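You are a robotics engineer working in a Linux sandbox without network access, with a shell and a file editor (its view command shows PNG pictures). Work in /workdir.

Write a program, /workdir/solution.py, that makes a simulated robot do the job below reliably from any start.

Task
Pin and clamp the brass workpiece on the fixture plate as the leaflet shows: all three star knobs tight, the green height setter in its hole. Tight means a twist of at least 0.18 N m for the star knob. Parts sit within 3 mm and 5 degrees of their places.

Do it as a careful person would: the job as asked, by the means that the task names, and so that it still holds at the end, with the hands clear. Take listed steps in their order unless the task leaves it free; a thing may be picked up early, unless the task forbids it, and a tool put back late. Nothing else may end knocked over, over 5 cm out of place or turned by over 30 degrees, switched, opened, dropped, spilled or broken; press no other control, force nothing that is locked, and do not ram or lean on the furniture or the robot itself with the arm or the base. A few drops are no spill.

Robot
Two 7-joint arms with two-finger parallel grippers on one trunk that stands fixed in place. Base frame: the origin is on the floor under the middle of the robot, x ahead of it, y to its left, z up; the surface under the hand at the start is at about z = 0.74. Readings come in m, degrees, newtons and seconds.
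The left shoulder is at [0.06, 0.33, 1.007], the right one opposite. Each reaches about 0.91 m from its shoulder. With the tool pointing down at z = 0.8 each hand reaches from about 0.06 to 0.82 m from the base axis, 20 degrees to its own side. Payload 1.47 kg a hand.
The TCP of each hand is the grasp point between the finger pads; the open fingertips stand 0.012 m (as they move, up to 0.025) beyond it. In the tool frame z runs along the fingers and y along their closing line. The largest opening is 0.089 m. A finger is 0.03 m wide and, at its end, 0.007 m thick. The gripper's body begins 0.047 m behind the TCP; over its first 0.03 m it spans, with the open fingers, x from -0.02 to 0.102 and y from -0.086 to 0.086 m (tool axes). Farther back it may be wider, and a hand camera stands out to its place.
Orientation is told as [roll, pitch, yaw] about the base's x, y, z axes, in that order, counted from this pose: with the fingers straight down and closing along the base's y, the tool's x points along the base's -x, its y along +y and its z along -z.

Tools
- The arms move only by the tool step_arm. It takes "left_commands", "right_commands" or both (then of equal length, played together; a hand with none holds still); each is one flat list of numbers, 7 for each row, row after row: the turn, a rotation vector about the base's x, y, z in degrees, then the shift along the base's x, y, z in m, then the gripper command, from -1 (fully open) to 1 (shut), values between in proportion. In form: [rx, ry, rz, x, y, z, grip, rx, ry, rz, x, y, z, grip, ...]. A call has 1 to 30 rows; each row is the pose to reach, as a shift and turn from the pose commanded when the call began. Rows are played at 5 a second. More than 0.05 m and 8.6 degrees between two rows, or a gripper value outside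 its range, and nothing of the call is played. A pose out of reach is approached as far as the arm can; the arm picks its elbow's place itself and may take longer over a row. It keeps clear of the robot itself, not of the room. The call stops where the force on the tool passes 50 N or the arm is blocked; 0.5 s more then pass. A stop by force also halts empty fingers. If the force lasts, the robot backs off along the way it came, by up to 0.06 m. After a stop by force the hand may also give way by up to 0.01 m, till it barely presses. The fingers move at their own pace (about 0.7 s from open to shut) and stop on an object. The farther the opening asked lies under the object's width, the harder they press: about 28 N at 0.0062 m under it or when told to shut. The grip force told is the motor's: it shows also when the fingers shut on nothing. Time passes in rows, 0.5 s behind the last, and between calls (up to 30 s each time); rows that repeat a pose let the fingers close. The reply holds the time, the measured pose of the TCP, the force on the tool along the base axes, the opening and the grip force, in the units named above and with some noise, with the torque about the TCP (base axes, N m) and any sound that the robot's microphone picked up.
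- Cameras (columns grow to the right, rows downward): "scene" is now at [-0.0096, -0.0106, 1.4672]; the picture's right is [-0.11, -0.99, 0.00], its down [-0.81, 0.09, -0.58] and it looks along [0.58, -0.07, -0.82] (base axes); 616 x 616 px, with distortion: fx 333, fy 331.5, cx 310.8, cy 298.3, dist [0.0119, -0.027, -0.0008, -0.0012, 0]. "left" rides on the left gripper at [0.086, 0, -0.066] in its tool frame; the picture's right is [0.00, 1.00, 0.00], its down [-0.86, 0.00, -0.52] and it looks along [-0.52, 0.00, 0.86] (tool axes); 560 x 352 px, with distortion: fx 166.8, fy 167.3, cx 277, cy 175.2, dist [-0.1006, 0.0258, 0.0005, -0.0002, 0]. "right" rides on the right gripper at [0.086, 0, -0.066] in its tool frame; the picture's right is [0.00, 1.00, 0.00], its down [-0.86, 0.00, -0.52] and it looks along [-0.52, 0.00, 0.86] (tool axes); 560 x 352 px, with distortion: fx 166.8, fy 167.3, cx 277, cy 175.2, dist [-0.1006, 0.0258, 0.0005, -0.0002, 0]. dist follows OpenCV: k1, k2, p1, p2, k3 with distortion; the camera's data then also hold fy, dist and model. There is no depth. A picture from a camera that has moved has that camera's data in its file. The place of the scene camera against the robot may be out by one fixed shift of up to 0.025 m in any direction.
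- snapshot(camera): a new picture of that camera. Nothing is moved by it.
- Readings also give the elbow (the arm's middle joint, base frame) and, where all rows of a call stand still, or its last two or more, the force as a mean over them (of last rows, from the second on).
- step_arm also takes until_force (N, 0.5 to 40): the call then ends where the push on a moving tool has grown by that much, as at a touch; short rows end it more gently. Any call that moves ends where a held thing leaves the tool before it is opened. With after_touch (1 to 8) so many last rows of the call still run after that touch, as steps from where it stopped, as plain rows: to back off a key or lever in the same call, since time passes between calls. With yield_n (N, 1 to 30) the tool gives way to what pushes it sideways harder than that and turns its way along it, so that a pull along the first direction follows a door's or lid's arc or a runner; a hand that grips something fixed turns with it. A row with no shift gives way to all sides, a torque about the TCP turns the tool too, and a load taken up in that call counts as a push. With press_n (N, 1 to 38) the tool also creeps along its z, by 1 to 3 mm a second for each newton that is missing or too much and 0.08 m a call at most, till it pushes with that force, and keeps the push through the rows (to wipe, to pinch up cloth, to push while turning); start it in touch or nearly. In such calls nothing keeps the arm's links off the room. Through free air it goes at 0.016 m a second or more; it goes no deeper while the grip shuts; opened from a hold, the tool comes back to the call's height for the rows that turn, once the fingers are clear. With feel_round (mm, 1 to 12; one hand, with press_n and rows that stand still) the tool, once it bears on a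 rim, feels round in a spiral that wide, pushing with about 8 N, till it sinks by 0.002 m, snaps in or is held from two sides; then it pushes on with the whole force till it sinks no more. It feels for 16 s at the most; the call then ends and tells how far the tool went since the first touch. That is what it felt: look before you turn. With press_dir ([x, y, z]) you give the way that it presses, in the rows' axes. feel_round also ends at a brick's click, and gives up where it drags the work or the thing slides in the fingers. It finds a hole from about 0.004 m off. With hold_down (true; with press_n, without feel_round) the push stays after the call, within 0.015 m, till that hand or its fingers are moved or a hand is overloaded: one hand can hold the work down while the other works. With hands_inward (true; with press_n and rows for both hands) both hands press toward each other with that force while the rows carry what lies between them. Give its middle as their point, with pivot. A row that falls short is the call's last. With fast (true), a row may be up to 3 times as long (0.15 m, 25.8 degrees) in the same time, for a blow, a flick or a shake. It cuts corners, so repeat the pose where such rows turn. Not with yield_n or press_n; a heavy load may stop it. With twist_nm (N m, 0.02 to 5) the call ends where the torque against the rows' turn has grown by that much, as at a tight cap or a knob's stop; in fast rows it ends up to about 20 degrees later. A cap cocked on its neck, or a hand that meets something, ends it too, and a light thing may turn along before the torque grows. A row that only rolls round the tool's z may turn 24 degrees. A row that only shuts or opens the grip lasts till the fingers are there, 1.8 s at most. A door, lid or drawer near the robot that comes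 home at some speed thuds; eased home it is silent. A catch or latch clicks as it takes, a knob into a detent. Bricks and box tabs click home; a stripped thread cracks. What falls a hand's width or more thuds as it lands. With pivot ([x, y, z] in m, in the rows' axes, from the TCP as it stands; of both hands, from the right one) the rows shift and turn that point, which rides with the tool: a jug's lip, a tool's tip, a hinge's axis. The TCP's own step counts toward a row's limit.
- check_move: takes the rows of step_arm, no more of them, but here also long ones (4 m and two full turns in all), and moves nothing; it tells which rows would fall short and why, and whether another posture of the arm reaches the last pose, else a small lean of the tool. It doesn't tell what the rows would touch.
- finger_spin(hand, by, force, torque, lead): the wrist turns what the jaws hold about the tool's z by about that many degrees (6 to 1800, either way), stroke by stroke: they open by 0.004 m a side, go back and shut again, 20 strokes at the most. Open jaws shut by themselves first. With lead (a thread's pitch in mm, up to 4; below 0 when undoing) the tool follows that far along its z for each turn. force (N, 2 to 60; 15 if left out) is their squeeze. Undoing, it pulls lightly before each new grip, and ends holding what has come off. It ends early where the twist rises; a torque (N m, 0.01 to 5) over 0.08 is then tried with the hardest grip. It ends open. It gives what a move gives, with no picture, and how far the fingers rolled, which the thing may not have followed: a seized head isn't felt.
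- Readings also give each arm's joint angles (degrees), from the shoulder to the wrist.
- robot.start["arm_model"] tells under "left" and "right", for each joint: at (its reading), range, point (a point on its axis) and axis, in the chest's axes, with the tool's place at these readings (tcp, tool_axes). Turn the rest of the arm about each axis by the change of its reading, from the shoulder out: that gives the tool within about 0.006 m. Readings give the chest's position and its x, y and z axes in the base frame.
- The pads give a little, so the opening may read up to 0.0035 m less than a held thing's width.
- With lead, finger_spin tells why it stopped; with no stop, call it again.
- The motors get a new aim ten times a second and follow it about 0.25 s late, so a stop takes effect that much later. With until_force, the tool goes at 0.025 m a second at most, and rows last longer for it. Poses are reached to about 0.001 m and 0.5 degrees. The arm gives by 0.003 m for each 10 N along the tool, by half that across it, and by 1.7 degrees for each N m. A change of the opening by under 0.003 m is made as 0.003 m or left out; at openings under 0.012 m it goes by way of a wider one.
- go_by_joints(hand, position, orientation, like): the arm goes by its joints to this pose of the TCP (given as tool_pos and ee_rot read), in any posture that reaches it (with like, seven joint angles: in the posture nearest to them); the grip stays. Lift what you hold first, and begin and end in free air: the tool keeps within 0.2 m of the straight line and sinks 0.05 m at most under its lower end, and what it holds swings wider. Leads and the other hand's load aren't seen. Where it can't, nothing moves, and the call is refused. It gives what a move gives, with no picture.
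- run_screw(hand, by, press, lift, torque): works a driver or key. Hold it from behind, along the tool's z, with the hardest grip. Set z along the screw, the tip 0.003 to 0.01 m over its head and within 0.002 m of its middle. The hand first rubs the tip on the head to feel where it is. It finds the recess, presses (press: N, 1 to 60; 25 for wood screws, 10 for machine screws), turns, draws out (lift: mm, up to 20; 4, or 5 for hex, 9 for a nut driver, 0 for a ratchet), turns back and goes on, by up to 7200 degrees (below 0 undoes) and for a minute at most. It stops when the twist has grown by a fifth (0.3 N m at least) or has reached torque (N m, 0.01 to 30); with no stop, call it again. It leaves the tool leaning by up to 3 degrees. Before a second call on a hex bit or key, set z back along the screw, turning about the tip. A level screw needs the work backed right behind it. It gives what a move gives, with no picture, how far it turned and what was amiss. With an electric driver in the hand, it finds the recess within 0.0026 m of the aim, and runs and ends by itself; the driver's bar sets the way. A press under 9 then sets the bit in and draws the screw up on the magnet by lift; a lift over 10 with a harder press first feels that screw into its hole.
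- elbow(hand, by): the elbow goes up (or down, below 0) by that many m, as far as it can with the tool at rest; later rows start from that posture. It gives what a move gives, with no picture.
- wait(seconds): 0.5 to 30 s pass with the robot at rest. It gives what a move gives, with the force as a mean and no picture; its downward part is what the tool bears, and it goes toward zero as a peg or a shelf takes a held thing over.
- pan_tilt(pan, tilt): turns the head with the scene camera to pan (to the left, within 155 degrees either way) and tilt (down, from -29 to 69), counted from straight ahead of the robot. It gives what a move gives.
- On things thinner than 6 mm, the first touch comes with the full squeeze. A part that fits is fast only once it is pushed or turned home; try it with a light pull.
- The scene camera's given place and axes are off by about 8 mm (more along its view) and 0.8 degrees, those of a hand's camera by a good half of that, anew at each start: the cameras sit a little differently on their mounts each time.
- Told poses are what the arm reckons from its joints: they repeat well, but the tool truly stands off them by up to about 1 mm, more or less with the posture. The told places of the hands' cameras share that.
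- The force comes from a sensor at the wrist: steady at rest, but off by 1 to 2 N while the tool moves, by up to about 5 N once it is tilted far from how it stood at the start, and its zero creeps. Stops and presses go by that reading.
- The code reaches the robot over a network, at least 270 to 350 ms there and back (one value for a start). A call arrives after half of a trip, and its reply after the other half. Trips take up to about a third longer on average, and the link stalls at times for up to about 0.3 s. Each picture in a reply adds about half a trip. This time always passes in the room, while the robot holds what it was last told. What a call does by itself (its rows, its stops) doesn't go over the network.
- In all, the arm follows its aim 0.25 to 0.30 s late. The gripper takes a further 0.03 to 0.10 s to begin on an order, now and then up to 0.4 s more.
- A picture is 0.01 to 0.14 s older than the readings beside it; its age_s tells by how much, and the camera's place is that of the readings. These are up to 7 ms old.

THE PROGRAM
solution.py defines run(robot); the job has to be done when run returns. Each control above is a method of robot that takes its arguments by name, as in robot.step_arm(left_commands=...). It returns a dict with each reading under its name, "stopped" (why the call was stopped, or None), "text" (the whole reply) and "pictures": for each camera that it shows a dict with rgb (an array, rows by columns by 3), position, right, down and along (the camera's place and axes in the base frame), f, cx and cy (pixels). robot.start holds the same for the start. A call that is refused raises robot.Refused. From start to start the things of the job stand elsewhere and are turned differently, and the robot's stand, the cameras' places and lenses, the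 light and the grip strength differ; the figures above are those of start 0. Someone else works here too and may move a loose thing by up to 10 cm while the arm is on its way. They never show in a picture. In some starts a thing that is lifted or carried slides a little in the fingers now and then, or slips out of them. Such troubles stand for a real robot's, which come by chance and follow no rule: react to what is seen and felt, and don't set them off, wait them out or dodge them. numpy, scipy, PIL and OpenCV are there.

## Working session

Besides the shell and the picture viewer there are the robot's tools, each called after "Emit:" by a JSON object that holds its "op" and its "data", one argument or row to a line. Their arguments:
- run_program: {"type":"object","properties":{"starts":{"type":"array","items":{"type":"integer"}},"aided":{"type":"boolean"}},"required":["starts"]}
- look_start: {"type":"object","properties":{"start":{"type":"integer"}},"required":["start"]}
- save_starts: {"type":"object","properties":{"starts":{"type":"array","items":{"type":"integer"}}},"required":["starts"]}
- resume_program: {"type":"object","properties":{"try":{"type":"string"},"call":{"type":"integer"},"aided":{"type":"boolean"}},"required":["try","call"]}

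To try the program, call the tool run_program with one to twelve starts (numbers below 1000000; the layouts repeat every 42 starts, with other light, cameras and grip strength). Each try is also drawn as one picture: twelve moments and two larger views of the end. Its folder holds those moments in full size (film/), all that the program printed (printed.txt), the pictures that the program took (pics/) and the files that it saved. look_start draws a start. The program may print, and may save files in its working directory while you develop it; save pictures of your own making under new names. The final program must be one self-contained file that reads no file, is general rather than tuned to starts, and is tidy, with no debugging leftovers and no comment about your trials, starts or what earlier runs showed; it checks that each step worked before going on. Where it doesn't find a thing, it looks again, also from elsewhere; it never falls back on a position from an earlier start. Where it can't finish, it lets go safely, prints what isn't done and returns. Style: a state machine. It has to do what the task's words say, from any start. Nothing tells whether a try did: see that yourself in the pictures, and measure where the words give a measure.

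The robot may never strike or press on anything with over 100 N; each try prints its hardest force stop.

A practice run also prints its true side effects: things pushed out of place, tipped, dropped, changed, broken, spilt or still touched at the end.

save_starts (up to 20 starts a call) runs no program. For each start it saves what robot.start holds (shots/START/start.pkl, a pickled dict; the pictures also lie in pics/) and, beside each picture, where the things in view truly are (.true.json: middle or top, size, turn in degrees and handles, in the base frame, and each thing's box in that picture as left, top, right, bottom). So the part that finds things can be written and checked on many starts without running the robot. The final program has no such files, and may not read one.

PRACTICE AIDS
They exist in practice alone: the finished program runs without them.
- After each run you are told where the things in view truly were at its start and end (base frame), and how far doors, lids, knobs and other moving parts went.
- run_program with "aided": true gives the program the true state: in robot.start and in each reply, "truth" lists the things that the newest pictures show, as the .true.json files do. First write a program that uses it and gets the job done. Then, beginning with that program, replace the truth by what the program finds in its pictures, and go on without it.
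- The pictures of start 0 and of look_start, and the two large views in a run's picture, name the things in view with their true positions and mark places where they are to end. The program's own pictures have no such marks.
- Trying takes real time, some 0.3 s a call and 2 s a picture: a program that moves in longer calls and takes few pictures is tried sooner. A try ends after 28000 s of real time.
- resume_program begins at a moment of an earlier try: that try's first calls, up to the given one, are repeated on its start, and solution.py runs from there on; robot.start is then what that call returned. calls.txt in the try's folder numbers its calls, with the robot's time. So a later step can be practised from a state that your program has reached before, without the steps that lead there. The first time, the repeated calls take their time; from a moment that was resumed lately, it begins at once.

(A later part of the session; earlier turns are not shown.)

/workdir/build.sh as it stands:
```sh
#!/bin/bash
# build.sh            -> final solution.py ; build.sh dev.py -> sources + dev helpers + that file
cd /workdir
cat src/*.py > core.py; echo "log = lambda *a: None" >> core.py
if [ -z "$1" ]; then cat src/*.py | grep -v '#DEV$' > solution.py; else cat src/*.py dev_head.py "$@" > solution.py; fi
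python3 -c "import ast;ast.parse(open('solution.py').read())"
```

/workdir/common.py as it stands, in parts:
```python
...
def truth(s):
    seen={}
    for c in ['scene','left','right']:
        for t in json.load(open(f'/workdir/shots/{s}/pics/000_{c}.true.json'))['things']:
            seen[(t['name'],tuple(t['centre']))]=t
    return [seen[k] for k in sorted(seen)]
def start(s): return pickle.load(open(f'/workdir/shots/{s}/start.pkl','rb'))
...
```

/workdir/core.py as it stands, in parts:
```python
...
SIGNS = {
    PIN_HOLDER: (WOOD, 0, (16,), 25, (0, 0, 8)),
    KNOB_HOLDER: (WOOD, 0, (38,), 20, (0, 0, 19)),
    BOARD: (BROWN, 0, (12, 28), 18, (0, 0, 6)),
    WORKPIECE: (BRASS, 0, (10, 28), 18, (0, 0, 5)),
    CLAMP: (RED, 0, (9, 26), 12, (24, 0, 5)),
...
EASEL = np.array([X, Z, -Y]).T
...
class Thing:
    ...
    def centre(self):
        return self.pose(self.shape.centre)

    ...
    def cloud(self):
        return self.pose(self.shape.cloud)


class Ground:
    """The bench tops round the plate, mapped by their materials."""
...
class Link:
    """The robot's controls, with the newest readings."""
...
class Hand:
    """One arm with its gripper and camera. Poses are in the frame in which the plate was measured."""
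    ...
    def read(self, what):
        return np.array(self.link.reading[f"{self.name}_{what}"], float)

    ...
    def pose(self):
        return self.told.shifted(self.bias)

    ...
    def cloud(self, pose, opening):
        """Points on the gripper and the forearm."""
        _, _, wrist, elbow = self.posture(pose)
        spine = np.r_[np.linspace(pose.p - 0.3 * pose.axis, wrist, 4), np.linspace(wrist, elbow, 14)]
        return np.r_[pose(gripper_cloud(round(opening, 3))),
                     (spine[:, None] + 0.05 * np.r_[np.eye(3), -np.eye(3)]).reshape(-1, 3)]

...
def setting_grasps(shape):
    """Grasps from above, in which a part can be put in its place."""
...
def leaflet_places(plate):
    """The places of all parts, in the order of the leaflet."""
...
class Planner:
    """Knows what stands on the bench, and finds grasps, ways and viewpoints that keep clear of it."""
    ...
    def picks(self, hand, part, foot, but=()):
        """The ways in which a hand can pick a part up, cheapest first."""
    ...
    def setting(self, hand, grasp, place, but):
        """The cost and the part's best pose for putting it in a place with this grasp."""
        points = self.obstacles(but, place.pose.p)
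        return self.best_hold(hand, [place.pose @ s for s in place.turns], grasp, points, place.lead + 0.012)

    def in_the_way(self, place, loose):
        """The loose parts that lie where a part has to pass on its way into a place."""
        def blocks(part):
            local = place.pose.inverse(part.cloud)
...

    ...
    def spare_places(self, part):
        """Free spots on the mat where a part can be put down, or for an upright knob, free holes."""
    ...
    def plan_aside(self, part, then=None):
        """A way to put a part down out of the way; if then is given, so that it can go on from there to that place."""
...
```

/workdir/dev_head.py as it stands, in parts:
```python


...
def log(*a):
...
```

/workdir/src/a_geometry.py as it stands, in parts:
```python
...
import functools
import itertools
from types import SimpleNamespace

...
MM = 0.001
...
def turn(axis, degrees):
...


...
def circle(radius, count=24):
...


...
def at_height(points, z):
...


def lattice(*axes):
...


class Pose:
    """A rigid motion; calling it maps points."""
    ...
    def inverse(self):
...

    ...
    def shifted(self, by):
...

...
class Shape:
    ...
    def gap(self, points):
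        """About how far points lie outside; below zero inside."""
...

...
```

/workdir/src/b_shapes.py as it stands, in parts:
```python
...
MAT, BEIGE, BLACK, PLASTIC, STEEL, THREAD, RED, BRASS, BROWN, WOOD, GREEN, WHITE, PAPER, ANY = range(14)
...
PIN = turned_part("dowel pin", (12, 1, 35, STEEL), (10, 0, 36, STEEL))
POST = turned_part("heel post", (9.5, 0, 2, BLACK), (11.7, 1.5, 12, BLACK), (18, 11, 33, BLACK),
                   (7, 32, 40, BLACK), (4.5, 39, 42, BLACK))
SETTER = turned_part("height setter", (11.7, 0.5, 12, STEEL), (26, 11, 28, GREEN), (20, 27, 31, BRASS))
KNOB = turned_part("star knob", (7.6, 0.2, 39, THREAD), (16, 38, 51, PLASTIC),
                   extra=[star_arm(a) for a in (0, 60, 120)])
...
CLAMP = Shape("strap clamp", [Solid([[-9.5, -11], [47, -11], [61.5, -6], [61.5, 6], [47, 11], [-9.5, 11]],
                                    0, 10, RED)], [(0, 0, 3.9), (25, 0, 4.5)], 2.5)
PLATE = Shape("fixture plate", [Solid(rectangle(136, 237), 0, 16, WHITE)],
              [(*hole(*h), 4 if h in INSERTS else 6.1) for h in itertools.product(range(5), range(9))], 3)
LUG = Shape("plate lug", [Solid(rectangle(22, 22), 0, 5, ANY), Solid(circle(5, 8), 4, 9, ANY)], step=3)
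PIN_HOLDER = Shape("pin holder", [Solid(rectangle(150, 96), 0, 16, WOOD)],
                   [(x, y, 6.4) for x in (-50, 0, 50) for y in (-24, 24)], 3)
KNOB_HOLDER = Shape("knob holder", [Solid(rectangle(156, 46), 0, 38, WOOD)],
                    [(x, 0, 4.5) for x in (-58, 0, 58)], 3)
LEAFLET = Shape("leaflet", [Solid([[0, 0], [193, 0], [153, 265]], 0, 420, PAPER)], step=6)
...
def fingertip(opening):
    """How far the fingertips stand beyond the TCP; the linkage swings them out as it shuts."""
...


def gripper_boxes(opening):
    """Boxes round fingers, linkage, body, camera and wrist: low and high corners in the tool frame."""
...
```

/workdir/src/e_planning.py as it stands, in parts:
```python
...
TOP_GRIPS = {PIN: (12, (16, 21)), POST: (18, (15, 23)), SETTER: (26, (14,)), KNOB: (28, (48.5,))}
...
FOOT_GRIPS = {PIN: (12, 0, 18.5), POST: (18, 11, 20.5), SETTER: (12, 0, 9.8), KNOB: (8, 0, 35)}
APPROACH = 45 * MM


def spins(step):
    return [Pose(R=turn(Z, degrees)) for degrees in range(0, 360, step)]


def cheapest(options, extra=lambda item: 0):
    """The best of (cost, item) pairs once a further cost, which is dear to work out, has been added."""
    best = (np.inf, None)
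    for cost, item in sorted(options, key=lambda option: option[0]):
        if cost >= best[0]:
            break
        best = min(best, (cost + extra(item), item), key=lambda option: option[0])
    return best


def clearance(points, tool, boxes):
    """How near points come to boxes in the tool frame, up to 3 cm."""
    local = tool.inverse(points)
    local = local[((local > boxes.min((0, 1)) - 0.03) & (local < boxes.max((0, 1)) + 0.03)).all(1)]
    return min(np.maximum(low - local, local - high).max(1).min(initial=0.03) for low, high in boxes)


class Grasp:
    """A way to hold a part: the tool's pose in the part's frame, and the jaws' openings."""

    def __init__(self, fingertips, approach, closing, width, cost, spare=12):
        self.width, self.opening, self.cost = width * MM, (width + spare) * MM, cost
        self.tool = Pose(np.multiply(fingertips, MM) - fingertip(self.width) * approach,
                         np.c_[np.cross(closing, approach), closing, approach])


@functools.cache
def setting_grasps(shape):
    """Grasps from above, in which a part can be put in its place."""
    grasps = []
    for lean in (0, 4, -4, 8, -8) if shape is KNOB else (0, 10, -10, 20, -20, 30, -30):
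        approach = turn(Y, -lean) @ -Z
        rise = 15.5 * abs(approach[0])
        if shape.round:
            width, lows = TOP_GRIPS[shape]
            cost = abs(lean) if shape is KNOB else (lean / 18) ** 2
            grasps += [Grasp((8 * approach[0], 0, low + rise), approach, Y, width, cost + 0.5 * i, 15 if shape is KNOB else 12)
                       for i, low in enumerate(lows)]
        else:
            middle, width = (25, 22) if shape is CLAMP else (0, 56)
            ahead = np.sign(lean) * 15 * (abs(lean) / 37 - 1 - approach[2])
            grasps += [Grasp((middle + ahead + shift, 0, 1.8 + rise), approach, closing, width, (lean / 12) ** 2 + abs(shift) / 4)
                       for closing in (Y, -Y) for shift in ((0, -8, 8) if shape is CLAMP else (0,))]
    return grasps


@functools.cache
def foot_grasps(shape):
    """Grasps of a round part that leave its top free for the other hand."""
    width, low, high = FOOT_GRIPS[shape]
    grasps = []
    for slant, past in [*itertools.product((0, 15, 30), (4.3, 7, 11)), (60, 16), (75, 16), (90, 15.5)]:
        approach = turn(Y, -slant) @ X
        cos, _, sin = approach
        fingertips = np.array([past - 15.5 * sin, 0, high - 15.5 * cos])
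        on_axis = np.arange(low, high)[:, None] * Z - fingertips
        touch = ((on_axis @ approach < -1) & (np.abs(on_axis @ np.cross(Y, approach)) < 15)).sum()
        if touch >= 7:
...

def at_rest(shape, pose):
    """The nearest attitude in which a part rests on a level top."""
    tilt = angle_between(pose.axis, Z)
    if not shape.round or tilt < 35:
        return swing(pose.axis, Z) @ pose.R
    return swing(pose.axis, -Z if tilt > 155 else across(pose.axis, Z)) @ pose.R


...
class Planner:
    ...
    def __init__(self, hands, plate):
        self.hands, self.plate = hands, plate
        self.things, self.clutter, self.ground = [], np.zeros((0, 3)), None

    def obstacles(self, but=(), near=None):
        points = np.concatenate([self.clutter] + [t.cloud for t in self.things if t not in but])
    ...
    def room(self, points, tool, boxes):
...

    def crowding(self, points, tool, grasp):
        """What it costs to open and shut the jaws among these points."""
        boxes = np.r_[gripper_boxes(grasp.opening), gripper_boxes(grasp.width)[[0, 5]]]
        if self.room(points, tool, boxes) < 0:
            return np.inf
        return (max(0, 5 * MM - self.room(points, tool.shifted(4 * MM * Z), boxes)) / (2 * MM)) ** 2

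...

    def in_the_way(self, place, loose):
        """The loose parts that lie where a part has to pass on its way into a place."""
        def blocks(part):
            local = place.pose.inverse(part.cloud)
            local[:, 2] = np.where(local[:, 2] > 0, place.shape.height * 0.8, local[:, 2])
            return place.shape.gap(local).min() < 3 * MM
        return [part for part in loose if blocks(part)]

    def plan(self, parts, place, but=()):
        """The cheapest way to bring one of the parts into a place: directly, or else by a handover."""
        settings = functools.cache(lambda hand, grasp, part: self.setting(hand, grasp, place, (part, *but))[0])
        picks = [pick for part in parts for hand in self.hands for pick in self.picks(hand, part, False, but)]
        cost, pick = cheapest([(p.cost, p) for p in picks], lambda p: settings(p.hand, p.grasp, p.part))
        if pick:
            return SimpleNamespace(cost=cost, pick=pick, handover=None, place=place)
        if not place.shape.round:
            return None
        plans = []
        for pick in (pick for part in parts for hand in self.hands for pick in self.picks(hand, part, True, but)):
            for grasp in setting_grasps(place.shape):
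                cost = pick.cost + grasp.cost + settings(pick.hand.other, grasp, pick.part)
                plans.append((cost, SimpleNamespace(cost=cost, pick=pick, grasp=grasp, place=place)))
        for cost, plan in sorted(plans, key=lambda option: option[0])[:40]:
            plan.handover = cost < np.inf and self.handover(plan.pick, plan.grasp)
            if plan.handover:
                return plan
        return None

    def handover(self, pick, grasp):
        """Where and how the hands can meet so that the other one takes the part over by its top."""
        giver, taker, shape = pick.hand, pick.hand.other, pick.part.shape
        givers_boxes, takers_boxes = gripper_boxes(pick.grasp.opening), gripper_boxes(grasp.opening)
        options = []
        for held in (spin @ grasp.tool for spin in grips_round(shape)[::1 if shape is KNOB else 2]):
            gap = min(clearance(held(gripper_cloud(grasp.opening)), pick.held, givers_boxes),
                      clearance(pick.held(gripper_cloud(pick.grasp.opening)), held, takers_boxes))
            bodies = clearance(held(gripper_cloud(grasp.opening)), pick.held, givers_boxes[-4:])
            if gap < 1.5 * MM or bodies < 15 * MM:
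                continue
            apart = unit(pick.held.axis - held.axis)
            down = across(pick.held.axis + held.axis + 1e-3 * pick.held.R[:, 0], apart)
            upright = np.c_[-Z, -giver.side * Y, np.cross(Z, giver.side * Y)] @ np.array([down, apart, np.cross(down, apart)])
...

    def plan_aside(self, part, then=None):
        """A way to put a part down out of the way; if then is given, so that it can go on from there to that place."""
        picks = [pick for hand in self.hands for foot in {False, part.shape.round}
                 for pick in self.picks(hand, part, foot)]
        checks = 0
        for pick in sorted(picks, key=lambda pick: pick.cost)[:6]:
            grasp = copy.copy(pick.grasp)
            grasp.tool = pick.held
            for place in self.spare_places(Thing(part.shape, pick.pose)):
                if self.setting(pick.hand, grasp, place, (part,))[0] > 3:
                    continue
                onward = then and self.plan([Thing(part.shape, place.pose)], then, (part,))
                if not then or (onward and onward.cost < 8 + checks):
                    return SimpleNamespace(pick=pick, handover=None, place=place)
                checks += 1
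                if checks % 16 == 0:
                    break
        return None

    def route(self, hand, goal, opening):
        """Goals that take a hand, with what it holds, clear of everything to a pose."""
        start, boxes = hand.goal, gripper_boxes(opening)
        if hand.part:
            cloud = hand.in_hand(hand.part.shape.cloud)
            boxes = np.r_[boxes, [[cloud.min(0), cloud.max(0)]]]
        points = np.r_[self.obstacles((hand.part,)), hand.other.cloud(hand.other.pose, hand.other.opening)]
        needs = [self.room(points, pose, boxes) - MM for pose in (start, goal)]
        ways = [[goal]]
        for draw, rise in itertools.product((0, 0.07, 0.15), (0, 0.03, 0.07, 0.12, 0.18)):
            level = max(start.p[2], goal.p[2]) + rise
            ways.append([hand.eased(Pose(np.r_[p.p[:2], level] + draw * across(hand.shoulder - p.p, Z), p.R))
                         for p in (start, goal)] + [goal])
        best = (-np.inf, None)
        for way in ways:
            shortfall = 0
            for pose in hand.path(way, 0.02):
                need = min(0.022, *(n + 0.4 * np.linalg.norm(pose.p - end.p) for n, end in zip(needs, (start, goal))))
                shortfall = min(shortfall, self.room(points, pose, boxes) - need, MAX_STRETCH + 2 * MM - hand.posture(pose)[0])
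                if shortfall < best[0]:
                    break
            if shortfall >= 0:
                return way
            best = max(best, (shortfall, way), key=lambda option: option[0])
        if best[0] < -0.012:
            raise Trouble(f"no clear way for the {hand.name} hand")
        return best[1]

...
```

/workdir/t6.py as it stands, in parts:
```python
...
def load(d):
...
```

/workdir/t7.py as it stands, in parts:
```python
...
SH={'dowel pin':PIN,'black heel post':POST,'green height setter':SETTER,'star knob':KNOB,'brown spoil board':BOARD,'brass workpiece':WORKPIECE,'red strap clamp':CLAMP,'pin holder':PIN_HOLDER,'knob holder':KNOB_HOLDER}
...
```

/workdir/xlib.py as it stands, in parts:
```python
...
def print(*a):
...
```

```bash
cd /workdir; cat > t12.py <<'E'
from t7 import *
from common import truth,start
import json
plates=json.load(open('v/plates.json'))
def world(s):
    T=truth(s); px,py=plates[str(s)]
    for t in T:
        if t['name']=='knob holder' and abs(t['centre'][0]-px-0.0655)>0.01 and s in (4,5): px=t['centre'][0]-0.0655
    plate=Pose((px,py,0.74))
    rob=SimpleNamespace(start=start(s)); link=Link(rob); H=[Hand(link,n) for n in('left','right')]; H[0].other,H[1].other=H[1],H[0]
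    P=Planner(H,plate); P.things=[Thing(PLATE,plate)]+[Thing(LUG,plate.shifted(k*0.1295*Y)) for k in(-1,1)]
    for t in T:
        if t['name'] in SH:
            sh=SH[t['name']]; R=turn(Z,t['yaw'])@turn(X,t['tilt'])
            if sh is KNOB and t['tilt'] not in (90,180):
                R=max([R,turn(Z,t['yaw']+180)@turn(X,t['tilt'])],key=lambda R:PLATE.gap(plate.inverse((sh.cloud-sh.centre)@R.T+t['centre'])).min())
            P.things.append(Thing(sh,Pose(np.array(t['centre'])-R@sh.centre,R)))
        if t['name']=='clamping leaflet':
            R=turn(Z,t['yaw']+90)@EASEL; P.things.append(Thing(LEAFLET,Pose(np.r_[t['centre'][:2],0.74]-R@[.0965,0,.21],R)))
    have=[t.shape for t in P.things]
    if PIN_HOLDER not in have: P.things.append(Thing(PIN_HOLDER,Pose((px+.0455,py+.245,.74),turn(Z,90))))
    if KNOB_HOLDER not in have: P.things.append(Thing(KNOB_HOLDER,Pose((px+.0655,py-.25,.74),turn(Z,90))))
    if LEAFLET not in have: P.things.append(Thing(LEAFLET,Pose((px+.22,py+.21,.74),EASEL)))
    g=Ground.__new__(Ground); g.level,g.corner,g.count=.74,plate.p[:2]-(0.3,0.66),(150,260)
    g.points=at_height(g.corner+lattice(*map(np.arange,g.count))*g.CELL,.74); d=(g.points-plate.p).reshape(150,260,3)
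    g.map=np.where((d[...,0]>-.21)&(d[...,1]<.355)&(d[...,1]>-.46),MAT,ANY).astype(np.uint8); P.ground=g
    return P
if __name__=='__main__':
  for s in map(int,sys.argv[1:]):
    P=world(s); t0=time.time(); out=[]; placed=[]
    for pl in leaflet_places(P.plate):
        loose=[t for t in P.things if t.shape in SIGNS and 'holder' not in t.shape.name and t not in placed]
        for b in P.in_the_way(pl,[t for t in loose if t.shape is not pl.shape]):
            a=P.plan_aside(b); out.append('ASIDE(%s %s)'%(b.shape.name[-4:],bool(a)))
            if a: b.pose=a.place.pose
        parts=[t for t in loose if t.shape is pl.shape]
        if not parts: out.append('none'); continue
        plan=P.plan(parts,pl)
        if not plan:
            for b in parts:
                a=P.plan_aside(b,pl)
                if a: b.pose=a.place.pose; out.append('RELOC'); plan=P.plan([b],pl); break
        if not plan: out.append('FAIL:'+pl.label+str([t.centre.round(3).tolist() for t in parts])); continue
        out.append(plan.pick.hand.name[0].upper()+('h' if plan.handover else '')+('%.0f'%plan.cost))
        plan.pick.part.pose=pl.pose; placed.append(plan.pick.part)
    print(s,P.plate.p[:2],' '.join(out),'%.0fs'%(time.time()-t0),flush=True)
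E
(python3 t12.py $(seq 0 2 41) > v/p0.txt 2>&1 &  python3 t12.py $(seq 1 2 41) > v/p1.txt 2>&1; wait); sort -n v/p0.txt v/p1.txt
```

```text
0 [ 0.52 -0.01] L0 L0 R2 L0 L0 L0 Lh2 R0 R1 FAIL:right clamp[[0.794, 0.227, 0.745]] Lh0 Rh0 Lh1 Lh4 4s
1 [ 0.57 -0.01] L0 L0 R0 L0 R0 L0 L0 L0 R0 R0 Lh0 Rh0 Rh1 L0 3s
2 [ 0.52 -0.11] L0 L2 R0 FAIL:workpiece[[0.424, -0.126, 0.745]] L0 L1 FAIL:right post[[0.462, 0.011, 0.749]] L0 L0 L4 Rh0 Rh0 Lh2 L1 3s
3 [ 0.62 -0.11] L1 L2 R0 R0 R0 R1 R1 R0 L0 R0 Rh9 Rh0 Rh11 R0 3s
4 [ 0.62 -0.06] L0 L1 R0 R0 R0 L0 R0 R0 L0 R1 Rh2 Rh5 FAIL:right knob[[0.531, -0.073, 0.75]] R0 4s
5 [0.52 0.04] R0 L0 L1 L0 L0 L0 L1 R0 L0 R3 Lh0 Rh0 FAIL:right knob[[0.436, -0.072, 0.754]] R0 5s
6 [ 0.67 -0.01] L0 R0 R0 R0 R1 L0 L3 L1 L0 L1 Lh2 Rh0 Lh5 R1 4s
7 [ 0.62 -0.01] L0 L1 R0 L0 L0 L0 R1 L0 L0 L2 Rh0 Lh0 Rh0 L1 5s
8 [0.62 0.04] L0 R1 L0 R0 L0 L0 L1 L0 L0 L0 Rh1 Rh2 FAIL:right knob[[0.839, -0.131, 0.754]] R0 6s
9 [0.57 0.04] L0 L1 R4 R0 L0 L1 L1 L0 L0 L0 Lh0 Lh1 Lh2 L0 5s
10 [ 0.52 -0.01] L0 L0 ASIDE(knob True) R0 R0 L0 L0 Lh2 L0 L0 R1 Lh0 Rh1 Rh1 L1 4s
11 [ 0.62 -0.11] L1 L1 R0 R0 R0 L0 FAIL:right post[[0.728, -0.02, 0.749]] R0 L0 R0 Rh9 Rh0 Rh11 R0 3s
12 [ 0.52 -0.11] R0 L0 R1 L0 L0 R0 L1 R0 L0 L0 Lh0 Rh0 Rh1 R0 4s
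13 [0.57 0.04] L0 L1 R0 L0 L0 L0 L1 L0 R0 R1 Lh0 Rh0 Lh1 L0 3s
14 [ 0.52 -0.01] R0 R0 L0 R0 R0 L0 R1 R0 L0 L1 Rh0 Rh1 Rh2 L0 4s
15 [ 0.62 -0.06] L0 L0 L0 R0 R1 L0 L2 R0 L0 L2 Rh2 Rh1 FAIL:right knob[[0.696, -0.068, 0.758]] R0 4s
16 [ 0.57 -0.06] L0 Lh1 R1 L0 L0 L0 L1 L0 L0 R0 Rh0 Rh1 Rh4 R0 3s
17 [ 0.67 -0.11] L1 L1 R0 R0 R1 ASIDE(knob True) L1 R2 R0 R0 R1 Lh0 Rh1 Lh3 R1 5s
18 [ 0.57 -0.06] L0 L0 R1 R0 ASIDE(knob True) R0 L0 R0 L0 L0 L1 Lh0 Lh0 Rh1 L1 5s
19 [ 0.52 -0.01] L0 L0 R0 R0 L1 L0 R1 L0 R0 R0 Rh0 Rh1 FAIL:right knob[[0.594, -0.007, 0.757]] L0 6s
20 [ 0.62 -0.11] L0 L1 R0 R0 R0 R1 Lh2 R0 L0 L2 Rh9 Rh0 Rh11 R0 3s
21 [0.57 0.04] R0 R0 R0 L0 L0 L0 L0 R0 L0 L16 Rh0 Lh1 Rh1 R0 3s
22 [0.72 0.04] L0 L10 ASIDE(knob True) ASIDE(knob False) R4 ASIDE(knob False) R3 L2 L0 L5 ASIDE(knob False) L2 L0 FAIL:right clamp[[0.661, 0.174, 0.745]] Rh10 Rh0 FAIL:right knob[[0.703, -0.004, 0.765]] R2 6s
23 [ 0.62 -0.06] L0 L0 R0 R0 L1 L1 Lh2 R0 L0 R0 Lh0 Rh0 FAIL:right knob[[0.536, -0.156, 0.754]] R0 4s
24 [ 0.57 -0.06] L0 L0 R0 L0 L0 L0 L0 L0 L0 L0 Lh0 Rh0 Rh0 R1 4s
25 [0.57 0.04] R0 R0 L0 L0 L0 L0 L1 R0 L0 L1 Rh0 Rh2 FAIL:right knob[[0.661, -0.062, 0.754]] L0 3s
26 [ 0.52 -0.01] R0 L0 R0 L0 R0 R0 L1 R0 L0 L3 Lh0 Lh0 Lh3 L1 5s
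27 [ 0.62 -0.01] L0 FAIL:right pin[[0.602, 0.152, 0.746]] R0 L0 R0 L0 R1 L0 L0 L0 Rh0 Rh2 Rh5 R2 5s
28 [ 0.62 -0.01] L0 R1 R0 R0 L0 L0 L2 L0 L0 L0 Lh0 Rh0 FAIL:right knob[[0.545, -0.083, 0.758]] R0 4s
29 [0.57 0.04] L0 L0 R0 L0 L0 L0 L0 L0 L0 L1 Lh0 Lh3 FAIL:right knob[[0.649, -0.005, 0.756]] L0 4s
30 [0.57 0.04] L0 L0 R0 L0 L0 R0 FAIL:right post[[0.525, 0.173, 0.749]] L0 L0 L0 Rh2 Rh2 FAIL:right knob[[0.646, 0.154, 0.75]] R0 4s
31 [ 0.57 -0.11] ASIDE(iece False) L1 L1 R0 FAIL:workpiece[[0.484, -0.07, 0.745]] R0 L0 L5 R0 L0 L1 Rh1 Rh0 Rh3 R0 3s
32 [ 0.57 -0.01] L0 none ASIDE(knob True) R0 L0 L1 L1 L1 R0 L0 L0 Lh0 Rh0 FAIL:right knob[[0.58, -0.146, 0.757]] L1 8s
33 [0.52 0.04] L0 L1 L0 L0 R0 L0 L1 R0 L0 R5 Rh0 Lh1 Lh1 L0 4s
34 [ 0.57 -0.06] L0 L1 R0 R1 R0 L0 R0 R0 L0 L0 Lh0 Rh0 Rh0 R0 4s
35 [ 0.62 -0.01] L0 L0 R1 R0 L0 R1 L2 L0 L0 L0 Rh0 Rh0 Rh0 R1 4s
36 [0.62 0.09] L0 L0 R0 L0 L0 L0 L0 L0 L0 R0 Rh0 Rh0 Rh2 L0 3s
37 [0.62 0.09] L0 L1 L0 L0 L1 L1 L1 L0 L0 R0 Rh0 Rh0 Lh0 L1 4s
38 [0.62 0.04] L3 ASIDE(knob True) L0 R0 L0 L0 L0 L0 L0 L0 L1 Rh0 Rh2 FAIL:right knob[[0.585, -0.257, 0.75]] L1 5s
39 [ 0.52 -0.06] R0 L0 R0 FAIL:workpiece[[0.411, -0.125, 0.745]] L0 L0 R0 L0 L0 L1 Rh1 FAIL:left knob[[0.66, -0.231, 0.754], [0.668, -0.304, 0.754]] FAIL:right knob[[0.66, -0.231, 0.754], [0.668, -0.304, 0.754]] R0 4s
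40 [ 0.67 -0.01] L0 L1 R0 L0 L1 L2 FAIL:right post[[0.912, 0.168, 0.761]] L1 L0 R0 Lh5 Rh0 FAIL:right knob[[0.86, -0.356, 0.754]] R1 3s
41 [ 0.57 -0.01] L0 L0 ASIDE(post True) R0 L0 R0 L0 L1 L0 L0 FAIL:right clamp[[0.483, -0.038, 0.745]] Rh0 Rh2 Rh2 L1 6s
```

```bash
cd /workdir; cat > t11.py <<'E'
from t7 import *
from common import truth,start
import json
out=json.load(open('v/plates.json'))
for s in range(42):
    px,py=out[str(s)]
    o=[(np.array(t['centre'][:2])-[px,py]-((.0655,-.25) if 'knob' in t['name'] else (.0455,.245))).round(3) for t in truth(s) if t['name'] in('knob holder','pin holder')]
    if not o or np.abs(o).max()>0.003: print(s,px,py,np.array(o).tolist())
E
python3 t11.py
```

```text
2 0.5175 -0.11 [[0.05, 0.0]]
4 0.5675 -0.060000000000000005 [[0.05, 0.0], [0.05, 0.0]]
5 0.46749999999999997 0.04 [[0.05, 0.0], [0.05, -0.0]]
10 0.5175 -0.01 [[0.05, 0.0], [-0.024, 0.023]]
14 0.5175 -0.01 [[0.005, 0.013]]
16 0.5675 -0.060000000000000005 [[0.0, 0.0], [-0.019, 0.016]]
21 0.5675 0.04 [[0.03, 0.072], [-0.0, -0.0]]
22 0.7175 0.04 []
31 0.5675 -0.11 [[0.05, 0.0], [0.05, 0.0]]
32 0.5675 -0.01 [[0.05, 0.0], [0.05, 0.0]]
38 0.6174999999999999 0.04 [[-0.056, -0.022]]
39 0.5175 -0.060000000000000005 [[0.05, 0.0], [0.05, 0.0]]
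41 0.5675 -0.01 [[0.05, 0.0]]
```

```bash
cd /workdir; python3 - <<'E'
import json
from common import truth
p=json.load(open('v/plates.json'))
for s in (2,4,5,10,31,32,39,41): p[str(s)][0]+=0.05
json.dump(p,open('v/plates.json','w'))
for t in truth(22): print(t['name'],t['centre'],t['yaw'],t['tilt'])
E
```

```text
black heel post [0.529, 0.318, 0.761] -54.0 0
black heel post [0.567, 0.189, 0.761] -42.0 0
black heel post [0.87, 0.231, 0.761] 62.0 0
brass workpiece [0.594, -0.289, 0.745] -110.0 0
brown spoil board [0.706, -0.271, 0.746] -91.0 0
dowel pin [0.554, 0.146, 0.758] 144.0 0
dowel pin [0.671, 0.336, 0.758] -86.0 0
green height setter [0.595, 0.064, 0.755] -112.0 0
red strap clamp [0.586, 0.328, 0.745] 118.0 0
red strap clamp [0.627, 0.239, 0.745] -165.0 0
red strap clamp [0.661, 0.174, 0.745] -177.0 0
star knob [0.636, 0.0, 0.758] -91.0 97
star knob [0.654, -0.142, 0.754] -35.0 90
star knob [0.703, -0.004, 0.765] 141.0 74
```

```bash
cd /workdir; python3 - <<'E'
s=open('t12.py').read()
s=s.replace("""        if not plan: out.append('FAIL:'+pl.label+str([t.centre.round(3).tolist() for t in parts])); continue""",
"""        if not plan:
            t=parts[0]; f=lambda x:'%.1f'%min([p.cost for p in x],default=np.inf)
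            out.append('\\n   FAIL:'+pl.label+str(t.centre.round(3).tolist())+' az%.0f'%np.degrees(np.arctan2(*t.pose.R[1::-1,2 if t.shape.round else 0]))+' picks'+str([f(P.picks(h,t,foot)) for foot in sorted({False,t.shape.round}) for h in P.hands])
              +' set'+str(['%.1f'%min(P.setting(h,g,pl,(t,))[0]+g.cost for g in setting_grasps(t.shape)) for h in P.hands])+' spare %d'%len(P.spare_places(t))+'\\n   '); continue""")
s=s.replace("    print(s,P.plate.p[:2],' '.join(out),'%.0fs'%(time.time()-t0),flush=True)","    o=' '.join(out)\n    if 'FAIL' in o or 'False' in o or 'RELOC' in o or len(sys.argv)<6: print(s,P.plate.p[:2],o,'%.0fs'%(time.time()-t0),flush=True)")
s=s.replace("if t['name']=='knob holder' and abs(t['centre'][0]-px-0.0655)>0.01 and s in (4,5): px=t['centre'][0]-0.0655","pass")
open('t12.py','w').write(s)
E
cat > pt.sh <<'E'
(python3 t12.py $(seq 0 2 41) > v/p0.txt 2>&1 &  python3 t12.py $(seq 1 2 41) > v/p1.txt 2>&1; wait); cat v/p0.txt v/p1.txt
E
bash pt.sh | grep -v '^ *[LR]' | sed 's/ [LR][0-9]\+//g'
```

```text
0 [ 0.52 -0.01] Lh2 
   FAIL:right clamp[0.794, 0.227, 0.745] az59 picks['inf', 'inf'] set['0.0', '0.0'] spare 80
4 [ 0.62 -0.06] Rh2 Rh5 
   FAIL:right knob[0.531, -0.073, 0.75] az92 picks['inf', 'inf', 'inf', 'inf'] set['1.8', '0.0'] spare 80
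8 [0.62 0.04] Rh1 Rh2 
   FAIL:right knob[0.839, -0.131, 0.754] az-132 picks['inf', 'inf', 'inf', 'inf'] set['0.0', '0.0'] spare 80
22 [0.72 0.04] ASIDE(knob True) ASIDE(knob False) ASIDE(knob False) ASIDE(knob False) 
   FAIL:right clamp[0.661, 0.174, 0.745] az-177 picks['inf', 'inf'] set['2.2', '0.5'] spare 80
   FAIL:right knob[0.703, -0.004, 0.765] az51 picks['inf', 'inf', 'inf', 'inf'] set['8.6', '0.9'] spare 80
28 [ 0.62 -0.01] Lh0 Rh0 
   FAIL:right knob[0.545, -0.083, 0.758] az121 picks['inf', 'inf', 'inf', 'inf'] set['0.0', '0.0'] spare 80
30 [0.57 0.04] 
   FAIL:right post[0.525, 0.173, 0.749] az-1 picks['inf', 'inf', 'inf', 'inf'] set['0.0', '0.0'] spare 80
   FAIL:right knob[0.646, 0.154, 0.75] az92 picks['inf', 'inf', 'inf', 'inf'] set['0.0', '0.0'] spare 80
32 [ 0.62 -0.01] none Lh0 Rh0 
   FAIL:right knob[0.58, -0.146, 0.757] az-63 picks['inf', 'inf', 'inf', 'inf'] set['0.0', '0.0'] spare 80
38 [0.62 0.04] ASIDE(knob True) Rh0 Rh2 
   FAIL:right knob[0.585, -0.257, 0.75] az-77 picks['inf', 'inf', 'inf', 'inf'] set['0.0', '0.0'] spare 80
40 [ 0.67 -0.01] 
   FAIL:right post[0.912, 0.168, 0.761] az0 picks['inf', 'inf', 'inf', 'inf'] set['0.4', '0.0'] spare 80
   FAIL:right knob[0.86, -0.356, 0.754] az-86 picks['inf', 'inf', 'inf', 'inf'] set['4.8', '0.0'] spare 80
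5 [0.52 0.04] Lh0 Rh0 
   FAIL:right knob[0.436, -0.072, 0.754] az-97 picks['inf', 'inf', 'inf', 'inf'] set['0.0', '0.0'] spare 80
11 [ 0.62 -0.11] 
   FAIL:right post[0.728, -0.02, 0.749] az-1 picks['inf', 'inf', 'inf', 'inf'] set['1.7', '0.0'] spare 80
15 [ 0.62 -0.06] Rh2 Rh1 
   FAIL:right knob[0.696, -0.068, 0.758] az37 picks['inf', 'inf', 'inf', 'inf'] set['1.8', '0.0'] spare 80
19 [ 0.52 -0.01] Rh0 Rh1 
   FAIL:right knob[0.594, -0.007, 0.757] az-68 picks['inf', 'inf', 'inf', 'inf'] set['0.0', '0.0'] spare 80
23 [ 0.62 -0.06] Lh2 Lh0 Rh0 
   FAIL:right knob[0.536, -0.156, 0.754] az96 picks['inf', 'inf', 'inf', 'inf'] set['1.8', '0.0'] spare 80
25 [0.57 0.04] Rh0 Rh2 
   FAIL:right knob[0.661, -0.062, 0.754] az61 picks['inf', 'inf', 'inf', 'inf'] set['0.0', '0.0'] spare 80
27 [ 0.62 -0.01] 
   FAIL:right pin[0.602, 0.152, 0.746] az-75 picks['inf', 'inf', 'inf', 'inf'] set['0.0', '0.0'] spare 80
29 [0.57 0.04] Lh0 Lh3 
   FAIL:right knob[0.649, -0.005, 0.756] az-86 picks['inf', 'inf', 'inf', 'inf'] set['0.0', '0.0'] spare 80
39 [ 0.57 -0.06] Rh1 
   FAIL:left knob[0.66, -0.231, 0.754] az-54 picks['inf', 'inf', 'inf', 'inf'] set['0.0', '0.0'] spare 80
    
   FAIL:right knob[0.66, -0.231, 0.754] az-54 picks['inf', 'inf', 'inf', 'inf'] set['0.0', '0.0'] spare 80
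41 [ 0.62 -0.01] Rh2 Rh2 
   FAIL:right knob[0.675, -0.144, 0.754] az-145 picks['inf', 'inf', 'inf', 'inf'] set['0.0', '0.0'] spare 80
```

```bash
cd /workdir; cat > t13.py <<'E'
from t12 import *
cases=[(0,.794,.227),(4,.531,-.073),(8,.839,-.131),(22,.661,.174),(22,.703,0),(28,.545,-.083),(30,.525,.173),(30,.646,.154),(32,.58,-.146),(38,.585,-.257),(40,.912,.168),(40,.86,-.356),(5,.436,-.072),(11,.728,-.02),(15,.696,-.068),(19,.594,-.007),(23,.536,-.156),(25,.661,-.062),(27,.602,.152),(29,.649,-.005),(39,.66,-.231),(41,.675,-.144)]
ims=[]
for s,x,y in cases:
    P=world(s); im=np.zeros((200,200,3),np.uint8)
    for t in P.things:
        d=np.linalg.norm(t.centre[:2]-(x,y))
        for c in t.cloud[np.argsort(t.cloud[:,2])]:
            u,v=int(100-(c[1]-y)*1250),int(100-(c[0]-x)*1250); h=int(np.clip(90+(c[2]-.74)*4000,0,255))
            cv2.circle(im,(u,v),1,(0,0,h) if d<0.006 else (h,h,h//2),-1)
    cv2.putText(im,str(s),(3,14),0,.5,(0,255,255)); im[0]=im[:,0]=255; ims.append(im)
ims+=[ims[0]*0]*(-len(ims)%6)
cv2.imwrite('v/a.png',np.vstack([np.hstack(ims[i:i+6]) for i in range(0,len(ims),6)]))
E
python3 t13.py
```

```text
(no output)
```

View /workdir/v/a.png

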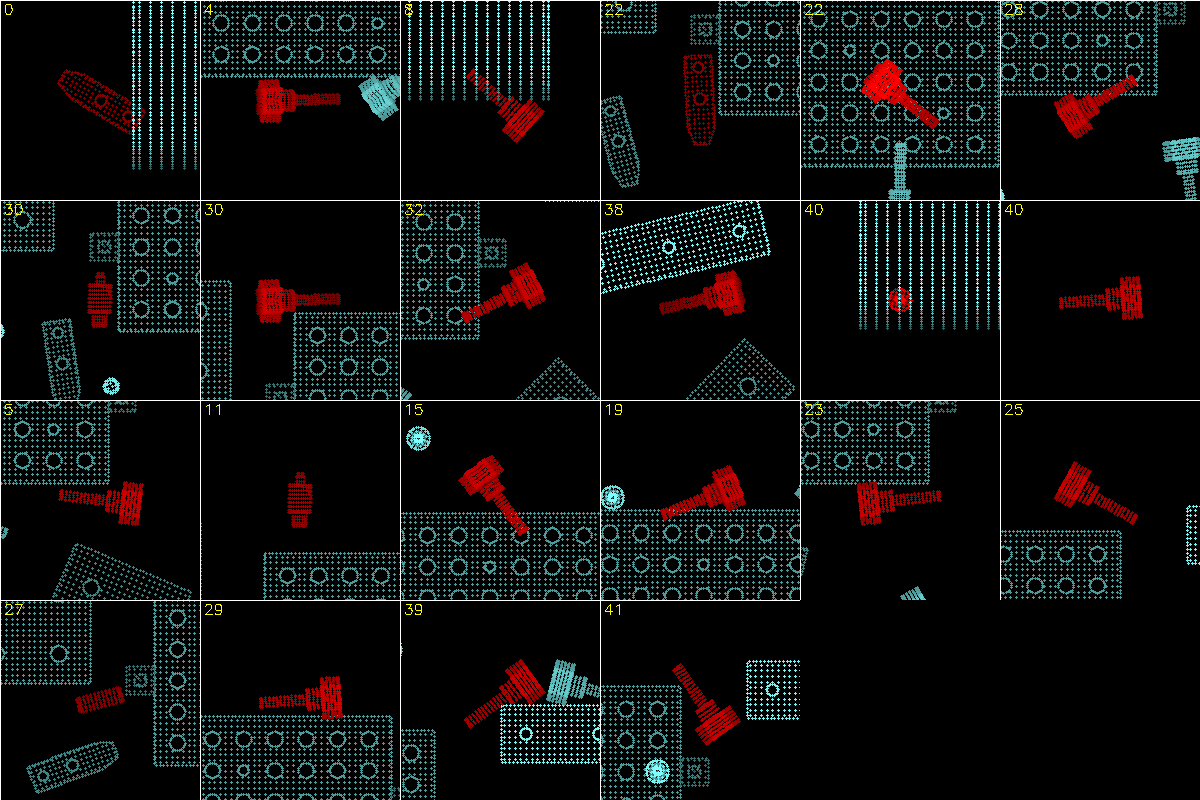

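```bash
cd /workdir; python3 - <<'E'
s=open('src/e_planning.py').read()
a=s.index("def cheapest("); b=s.index("def clearance(")
s=s[:a]+'''def ranked(options, extra):
    """Yields (cost, item) pairs, cheapest first, once a further cost that is dear to work out has been added."""
    waiting = []
    for index, (cost, item) in enumerate(sorted(options, key=lambda option: option[0]) + [(np.inf, None)]):
        while waiting and waiting[0][0] <= cost:
            yield heapq.heappop(waiting)[::2]
        if cost == np.inf:
            return
        cost += extra(item)
        if cost < np.inf:
            heapq.heappush(waiting, (cost, index, item))


def cheapest(options, extra):
    return next(ranked(options, extra), (np.inf, None))


'''+s[b:]
a=s.index("class Grasp:"); b=s.index("def at_rest(")
s=s[:a]+'''class Grasp:
    """A way to hold a part: the tool's pose in the part's frame, and the jaws' openings. Given in millimetres."""

    def __init__(self, fingertips, approach, closing, width, spare, cost):
        self.width, self.opening, self.cost = width * MM, (width + spare) * MM, cost + (spare < 10)
        self.tool = Pose(np.multiply(fingertips, MM) - fingertip(self.width) * approach,
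                         np.c_[np.cross(closing, approach), closing, approach])
        self.boxes = np.r_[gripper_boxes(self.opening), gripper_boxes(self.width)[[0, 5]]]


def flat_grasps(middle, width, along, shifts):
    """Grasps of a flat part by two sides, at shifts from its middle."""
    grasps = []
    for lean, shift, spare, way in itertools.product((0, 10, -10, 20, -20, 30, -30), shifts, (12, 7), (1, -1)):
        sin, cos = np.sin(np.radians(lean)), np.cos(np.radians(lean))
        ahead = shift + np.sign(lean) * 15 * (abs(lean) / 37 - 1 + cos)
        grasps.append(Grasp(middle * X + ahead * along + (1.8 + 15.5 * abs(sin)) * Z, sin * along - cos * Z,
                            way * np.cross(Z, along), width, spare, (lean / 12) ** 2 + abs(shift) / 4))
    return grasps


@functools.cache
def setting_grasps(shape):
    """Grasps from above, in which a part can be put in its place."""
    if not shape.round:
        return flat_grasps(25, 22, X, (0, -8, 8)) if shape is CLAMP else flat_grasps(0, 56, X, (0,))
    width, lows = TOP_GRIPS[shape]
    leans, spares = ((0, 3, -3, 6, -6, 9, -9), (15,)) if shape is KNOB else ((0, 10, -10, 20, -20, 30, -30), (12, 7))
    grasps = []
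    for lean, low, spare in itertools.product(leans, lows, spares):
        approach = turn(Y, lean) @ -Z
        cost = (abs(lean) if shape is KNOB else (lean / 18) ** 2) + 0.5 * lows.index(low)
        grasps.append(Grasp((8 * approach[0], 0, low + 15.5 * abs(approach[0])), approach, Y, width, spare, cost))
    return grasps


def side_grasps(width, low, high, edges):
    """Grasps of a round part between two heights, with the fingers' upper edge at one of several."""
    grasps = []
    for (slant, past), edge in itertools.product([*itertools.product((0, 15, -15, 30, -30), (2.6, 4.3, 7, 11)),
                                                  (60, 16), (75, 16), (90, 15.5)], edges):
        approach = turn(Y, -slant) @ X
        cos, _, sin = approach
        fingertips = np.array([past - 15.5 * abs(sin), 0, edge - 15.5 * cos + 15 * min(sin, 0)])
        on_axis = np.arange(low + 0.5, high)[:, None] * Z - fingertips
        touch = ((on_axis @ approach < -0.5) & (np.abs(on_axis @ np.cross(Y, approach)) < 15)).sum()
        if touch >= 7:
            grasps += [Grasp(fingertips, approach, closing, width, spare, 12 / touch + 14 / past ** 2)
                       for closing in (Y, -Y) for spare in (14, 7)]
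    return grasps


@functools.cache
def foot_grasps(shape):
    """Grasps of a round part that leave its top free for the other hand."""
    width, low, high = FOOT_GRIPS[shape]
    return side_grasps(width, low, high, (high, high - 12))


@functools.cache
def any_grasps(shape):
    """All grasps that will do to shift a part to a free spot."""
    if shape is CLAMP:
        return flat_grasps(25, 22, X, (0, -12, 12, -24, 22, 29)) + flat_grasps(26, 71, Y, (0, -9, 9))
    if not shape.round:
        return flat_grasps(0, 56, X, (0, -12, 12))
    width, low, high = WIDEST[shape]
    length = shape.height / MM
    endwise = [Grasp((past, shift, length / 2), X, way * Z, length, spare, 3 + abs(shift) / 5 + 14 / past ** 2)
               for past, shift, way, spare in itertools.product((2.6, 4.3), (0, 9, -9), (1, -1), (12, 6))]
    return (setting_grasps(shape) + foot_grasps(shape) + endwise
            + side_grasps(width, low, high, [(low + high) / 2 + 15 + shift for shift in (0, 10)]))


def grips_round(shape, grasp):
    """The turns about its own axis in which a part may be gripped."""
    return spins(360 if not shape.round else 60 if shape is KNOB and 0.02 < grasp.width < 0.04 else 10)


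'''+s[b:]
s=s.replace("APPROACH = 45 * MM","# Where they are widest: that width, and between which heights.\nWIDEST = {PIN: (12, 0, 36), POST: (18, 11, 33), SETTER: (26, 11, 28), KNOB: (32.5, 50, 64)}\nAPPROACH = 45 * MM")
s=s.replace("def spins(step):","@functools.cache\ndef spins(step):")
a=s.index("    def crowding("); b=s.index("    def in_the_way(")
s=s[:a]+'''    def holding_cost(self, hand, tool, grasp, points, rise):
        """What it costs to come down from a height to a pose, and to work the jaws there among these points."""
        strain = hand.strain(tool.shifted(rise * Z))
        if strain == np.inf or self.room(points, tool, grasp.boxes) < 0:
            return np.inf
        tight = max(0, 5 * MM - self.room(points, tool.shifted(4 * MM * Z), grasp.boxes)) / (2 * MM)
        return strain + hand.strain(tool) / 4 + tight ** 2

    def attitude_cost(self, axes):
        """What a leaning tool costs. After mishaps, chance has a say, so that other ways get tried."""
        if axes[2, 2] > -0.64 or abs(axes[2, 1]) > 0.68:
            return np.inf
        return 7 * (1 + axes[2, 2]) + (axes[2, 1] / 0.3) ** 2 + self.doubt * self.chance.random()

    def picks(self, parts, family, but=()):
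        """Yields the ways in which either hand can pick up one of the parts, cheapest first."""
        options, points = [], {part: self.obstacles((part, *but), part.centre) for part in parts}
        for part in parts:
            poses = [part.pose] + [part.pose @ Pose(PIN.height * Z, turn(X, 180))] * (part.shape is PIN)
            for pose, grasp in itertools.product(poses, family(part.shape)):
                for spin in grips_round(part.shape, grasp):
                    cost = grasp.cost + self.attitude_cost(pose.R @ spin.R @ grasp.tool.R)
                    options += [(cost, SimpleNamespace(hand=hand, part=part, pose=pose, grasp=grasp, held=spin @ grasp.tool))
                                for hand in self.hands if cost < np.inf]
        return ranked(options, lambda p: self.holding_cost(p.hand, p.pose @ p.held, p.grasp, points[p.part], 0.03))

    def setting(self, hand, grasp, held, place, but):
        """The cost, and the best pose for the part, when it is put in a place with this grasp."""
        points, poses = self.obstacles(but, place.pose.p), [place.pose @ spin for spin in place.turns]
        return cheapest([(self.attitude_cost(pose.R @ held.R), pose) for pose in poses],
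                        lambda pose: self.holding_cost(hand, pose @ held, grasp, points, place.lead + 0.012))

'''+s[b:]
a=s.index("    def plan(self"); b=s.index("    def handover(")
s=s[:a]+'''    def plan(self, parts, place, but=()):
        """The cheapest way to bring one of the parts into a place: directly, or else by a handover."""
        setting = functools.cache(lambda hand, grasp, part: self.setting(hand, grasp, grasp.tool, place, (part, *but))[0])
        best = SimpleNamespace(cost=np.inf, pick=None, handover=None, place=place)
        for cost, pick in self.picks(parts, setting_grasps, but):
            if cost >= best.cost:
                break
            if cost + setting(pick.hand, pick.grasp, pick.part) < best.cost:
                best.cost, best.pick = cost + setting(pick.hand, pick.grasp, pick.part), pick
        if best.pick or not place.shape.round:
            return best
        for cost, pick in itertools.islice(self.picks(parts, foot_grasps, but), 120):
            if cost >= best.cost - 0.5:
                break
            takes = ranked([(cost + grasp.cost, grasp) for grasp in setting_grasps(place.shape)],
                           lambda grasp: setting(pick.hand.other, grasp, pick.part))
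            for total, grasp in itertools.islice(takes, 5):
                handover = total < best.cost - 0.5 and self.handover(pick, grasp)
                if handover:
                    best.cost, best.pick, best.handover = total, pick, handover
        return best

'''+s[b:]
s=s.replace("for held in (spin @ grasp.tool for spin in grips_round(shape)[::1 if shape is KNOB else 2]):","for held in (spin @ grasp.tool for spin in spins(60 if shape is KNOB else 30)):")
a=s.index("    def plan_aside("); b=s.index("    def route(")
s=s[:a]+'''    def plan_aside(self, part, then=None):
        """A way to put a part down on a free spot; if then is given, so that it can go on from there to that place."""
        checks = 0
        for cost, pick in itertools.islice(self.picks([part], any_grasps), 8):
            for place in self.spare_places(Thing(part.shape, pick.pose)):
                if self.setting(pick.hand, pick.grasp, pick.held, place, (part,))[0] > 4 + cost:
                    continue
                if not then or self.plan([Thing(part.shape, place.pose)], then, (part,)).cost < 6 + checks:
                    return SimpleNamespace(cost=cost, pick=pick, handover=None, place=place)
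                checks += 1
                if checks % 12 == 0:
                    break
        return None

'''+s[b:]
s=s.replace("        self.things, self.clutter, self.ground = [], np.zeros((0, 3)), None\n","        self.things, self.clutter, self.ground = [], np.zeros((0, 3)), None\n        self.doubt, self.chance = 0, np.random.default_rng(0)\n")
open('src/e_planning.py','w').write(s)
s=open('src/a_geometry.py').read()
s=s.replace("import itertools\n","import heapq\nimport itertools\n")
open('src/a_geometry.py','w').write(s)
s=open('t12.py').read()
s=s.replace("Pose((px+.22,py+.21,.74),EASEL)","Pose((px+.26,py+.21,.74),EASEL)")
s=s.replace("        plan=P.plan(parts,pl)\n        if not plan:","        plan=P.plan(parts,pl)\n        if not plan.pick:").replace("        if not plan:\n            t=parts","        if not plan.pick:\n            t=parts")
s=s.replace("f=lambda x:'%.1f'%min([p.cost for p in x],default=np.inf)","f=lambda x:'%.1f'%next(x,[np.inf])[0]").replace("[f(P.picks(h,t,foot)) for foot in sorted({False,t.shape.round}) for h in P.hands]","[f(P.picks([t],fam)) for fam in (setting_grasps,any_grasps)]").replace("P.setting(h,g,pl,(t,))","P.setting(h,g,g.tool,pl,(t,))")
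s=s.replace("if 'FAIL' in o or 'False' in o or 'RELOC' in o or len(sys.argv)<6: print","print")
open('t12.py','w').write(s)
E
./build.sh; bash pt.sh | sed 's/ [LR][0-4]\b//g' | tr '\n' '|'
```

```text
0 [ 0.52 -0.01] Lh2 RELOC Rh1 Lh1 Lh1 Lh3 2s|2 [ 0.57 -0.11] Lh2 Rh1 Rh1 Lh1 2s|4 [ 0.62 -0.06] Rh2 Lh3 Lh3 7s|6 [ 0.67 -0.01] Lh3 Rh1 Lh3 4s|8 [0.62 0.04] Lh1 Rh1 Rh3 3s|10 [ 0.57 -0.01] ASIDE(knob True) Lh2 Lh1 Rh1 Rh1 1s|12 [ 0.52 -0.11] Lh1 Rh1 Rh1 1s|14 [ 0.52 -0.01] Rh1 Rh1 Rh1 1s|16 [ 0.57 -0.06] Lh2 Rh1 Rh1 Rh1 1s|18 [ 0.57 -0.06] ASIDE(knob True) Lh1 Rh1 Rh1 2s|20 [ 0.62 -0.11] Lh2 Rh8 Rh1 Rh12 6s|22 [0.72 0.04] L10 ASIDE(knob True) ASIDE(knob True) L5 RELOC Rh11 Rh1 Lh1 11s|24 [ 0.57 -0.06] Lh1 Rh1 Rh1 1s|26 [ 0.52 -0.01] Lh1 Rh1 Lh2 3s|28 [ 0.62 -0.01] Lh1 Rh1 Lh4 3s|30 [0.57 0.04] RELOC Lh2 Rh1 Lh1 |   FAIL:right knob[0.646, 0.154, 0.75] az92 picks['inf', '6.0'] set['0.0', '0.0'] spare 80|    21s|32 [ 0.62 -0.01] none Rh1 Lh1 Rh6 5s|34 [ 0.57 -0.06] Lh1 Rh1 Rh1 1s|36 [0.62 0.09] Rh1 Rh1 Rh1 1s|38 [0.62 0.04] ASIDE(knob True) Lh1 Rh1 Rh2 5s|40 [ 0.67 -0.01] |   FAIL:right post[0.912, 0.168, 0.761] az0 picks['inf', 'inf'] set['0.4', '0.0'] spare 80|    Lh4 Rh1 Rh8 4s|1 [ 0.57 -0.01] Lh1 Rh1 Rh1 1s|3 [ 0.62 -0.11] Rh8 Rh1 Rh11 2s|5 [0.52 0.04] Lh1 Rh1 Lh7 6s|7 [ 0.62 -0.01] Rh1 Rh1 Rh1 3s|9 [0.57 0.04] Lh1 Lh1 Lh2 2s|11 [ 0.62 -0.11] Rh5 Rh8 Rh1 Rh11 3s|13 [0.57 0.04] Lh1 Rh1 Lh1 1s|15 [ 0.62 -0.06] Rh2 Rh1 RELOC Lh1 12s|17 [ 0.67 -0.11] ASIDE(knob True) Lh1 Rh1 Lh4 7s|19 [ 0.52 -0.01] Rh1 Rh1 Lh9 9s|21 [0.57 0.04] L6 Rh1 Lh1 Rh1 1s|23 [ 0.62 -0.06] Lh2 Lh1 Rh1 Lh6 5s|25 [0.57 0.04] Rh1 Rh1 Rh4 2s|27 [ 0.62 -0.01] Lh4 Rh1 Rh1 Rh3 4s|29 [0.57 0.04] Lh1 Lh2 Lh7 6s|31 [ 0.62 -0.11] L5 Rh8 Rh1 Rh11 2s|33 [0.52 0.04] R5 Rh1 Lh1 Lh1 1s|35 [ 0.62 -0.01] Rh1 Rh1 Rh1 2s|37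 [0.62 0.09] Rh1 Rh1 Lh1 3s|39 [ 0.57 -0.06] Rh1 Rh7 |   FAIL:right knob[0.668, -0.304, 0.754] az76 picks['inf', 'inf'] set['0.0', '0.0'] spare 80|    9s|41 [ 0.62 -0.01] Rh1 Rh1 Rh7 4s|
```

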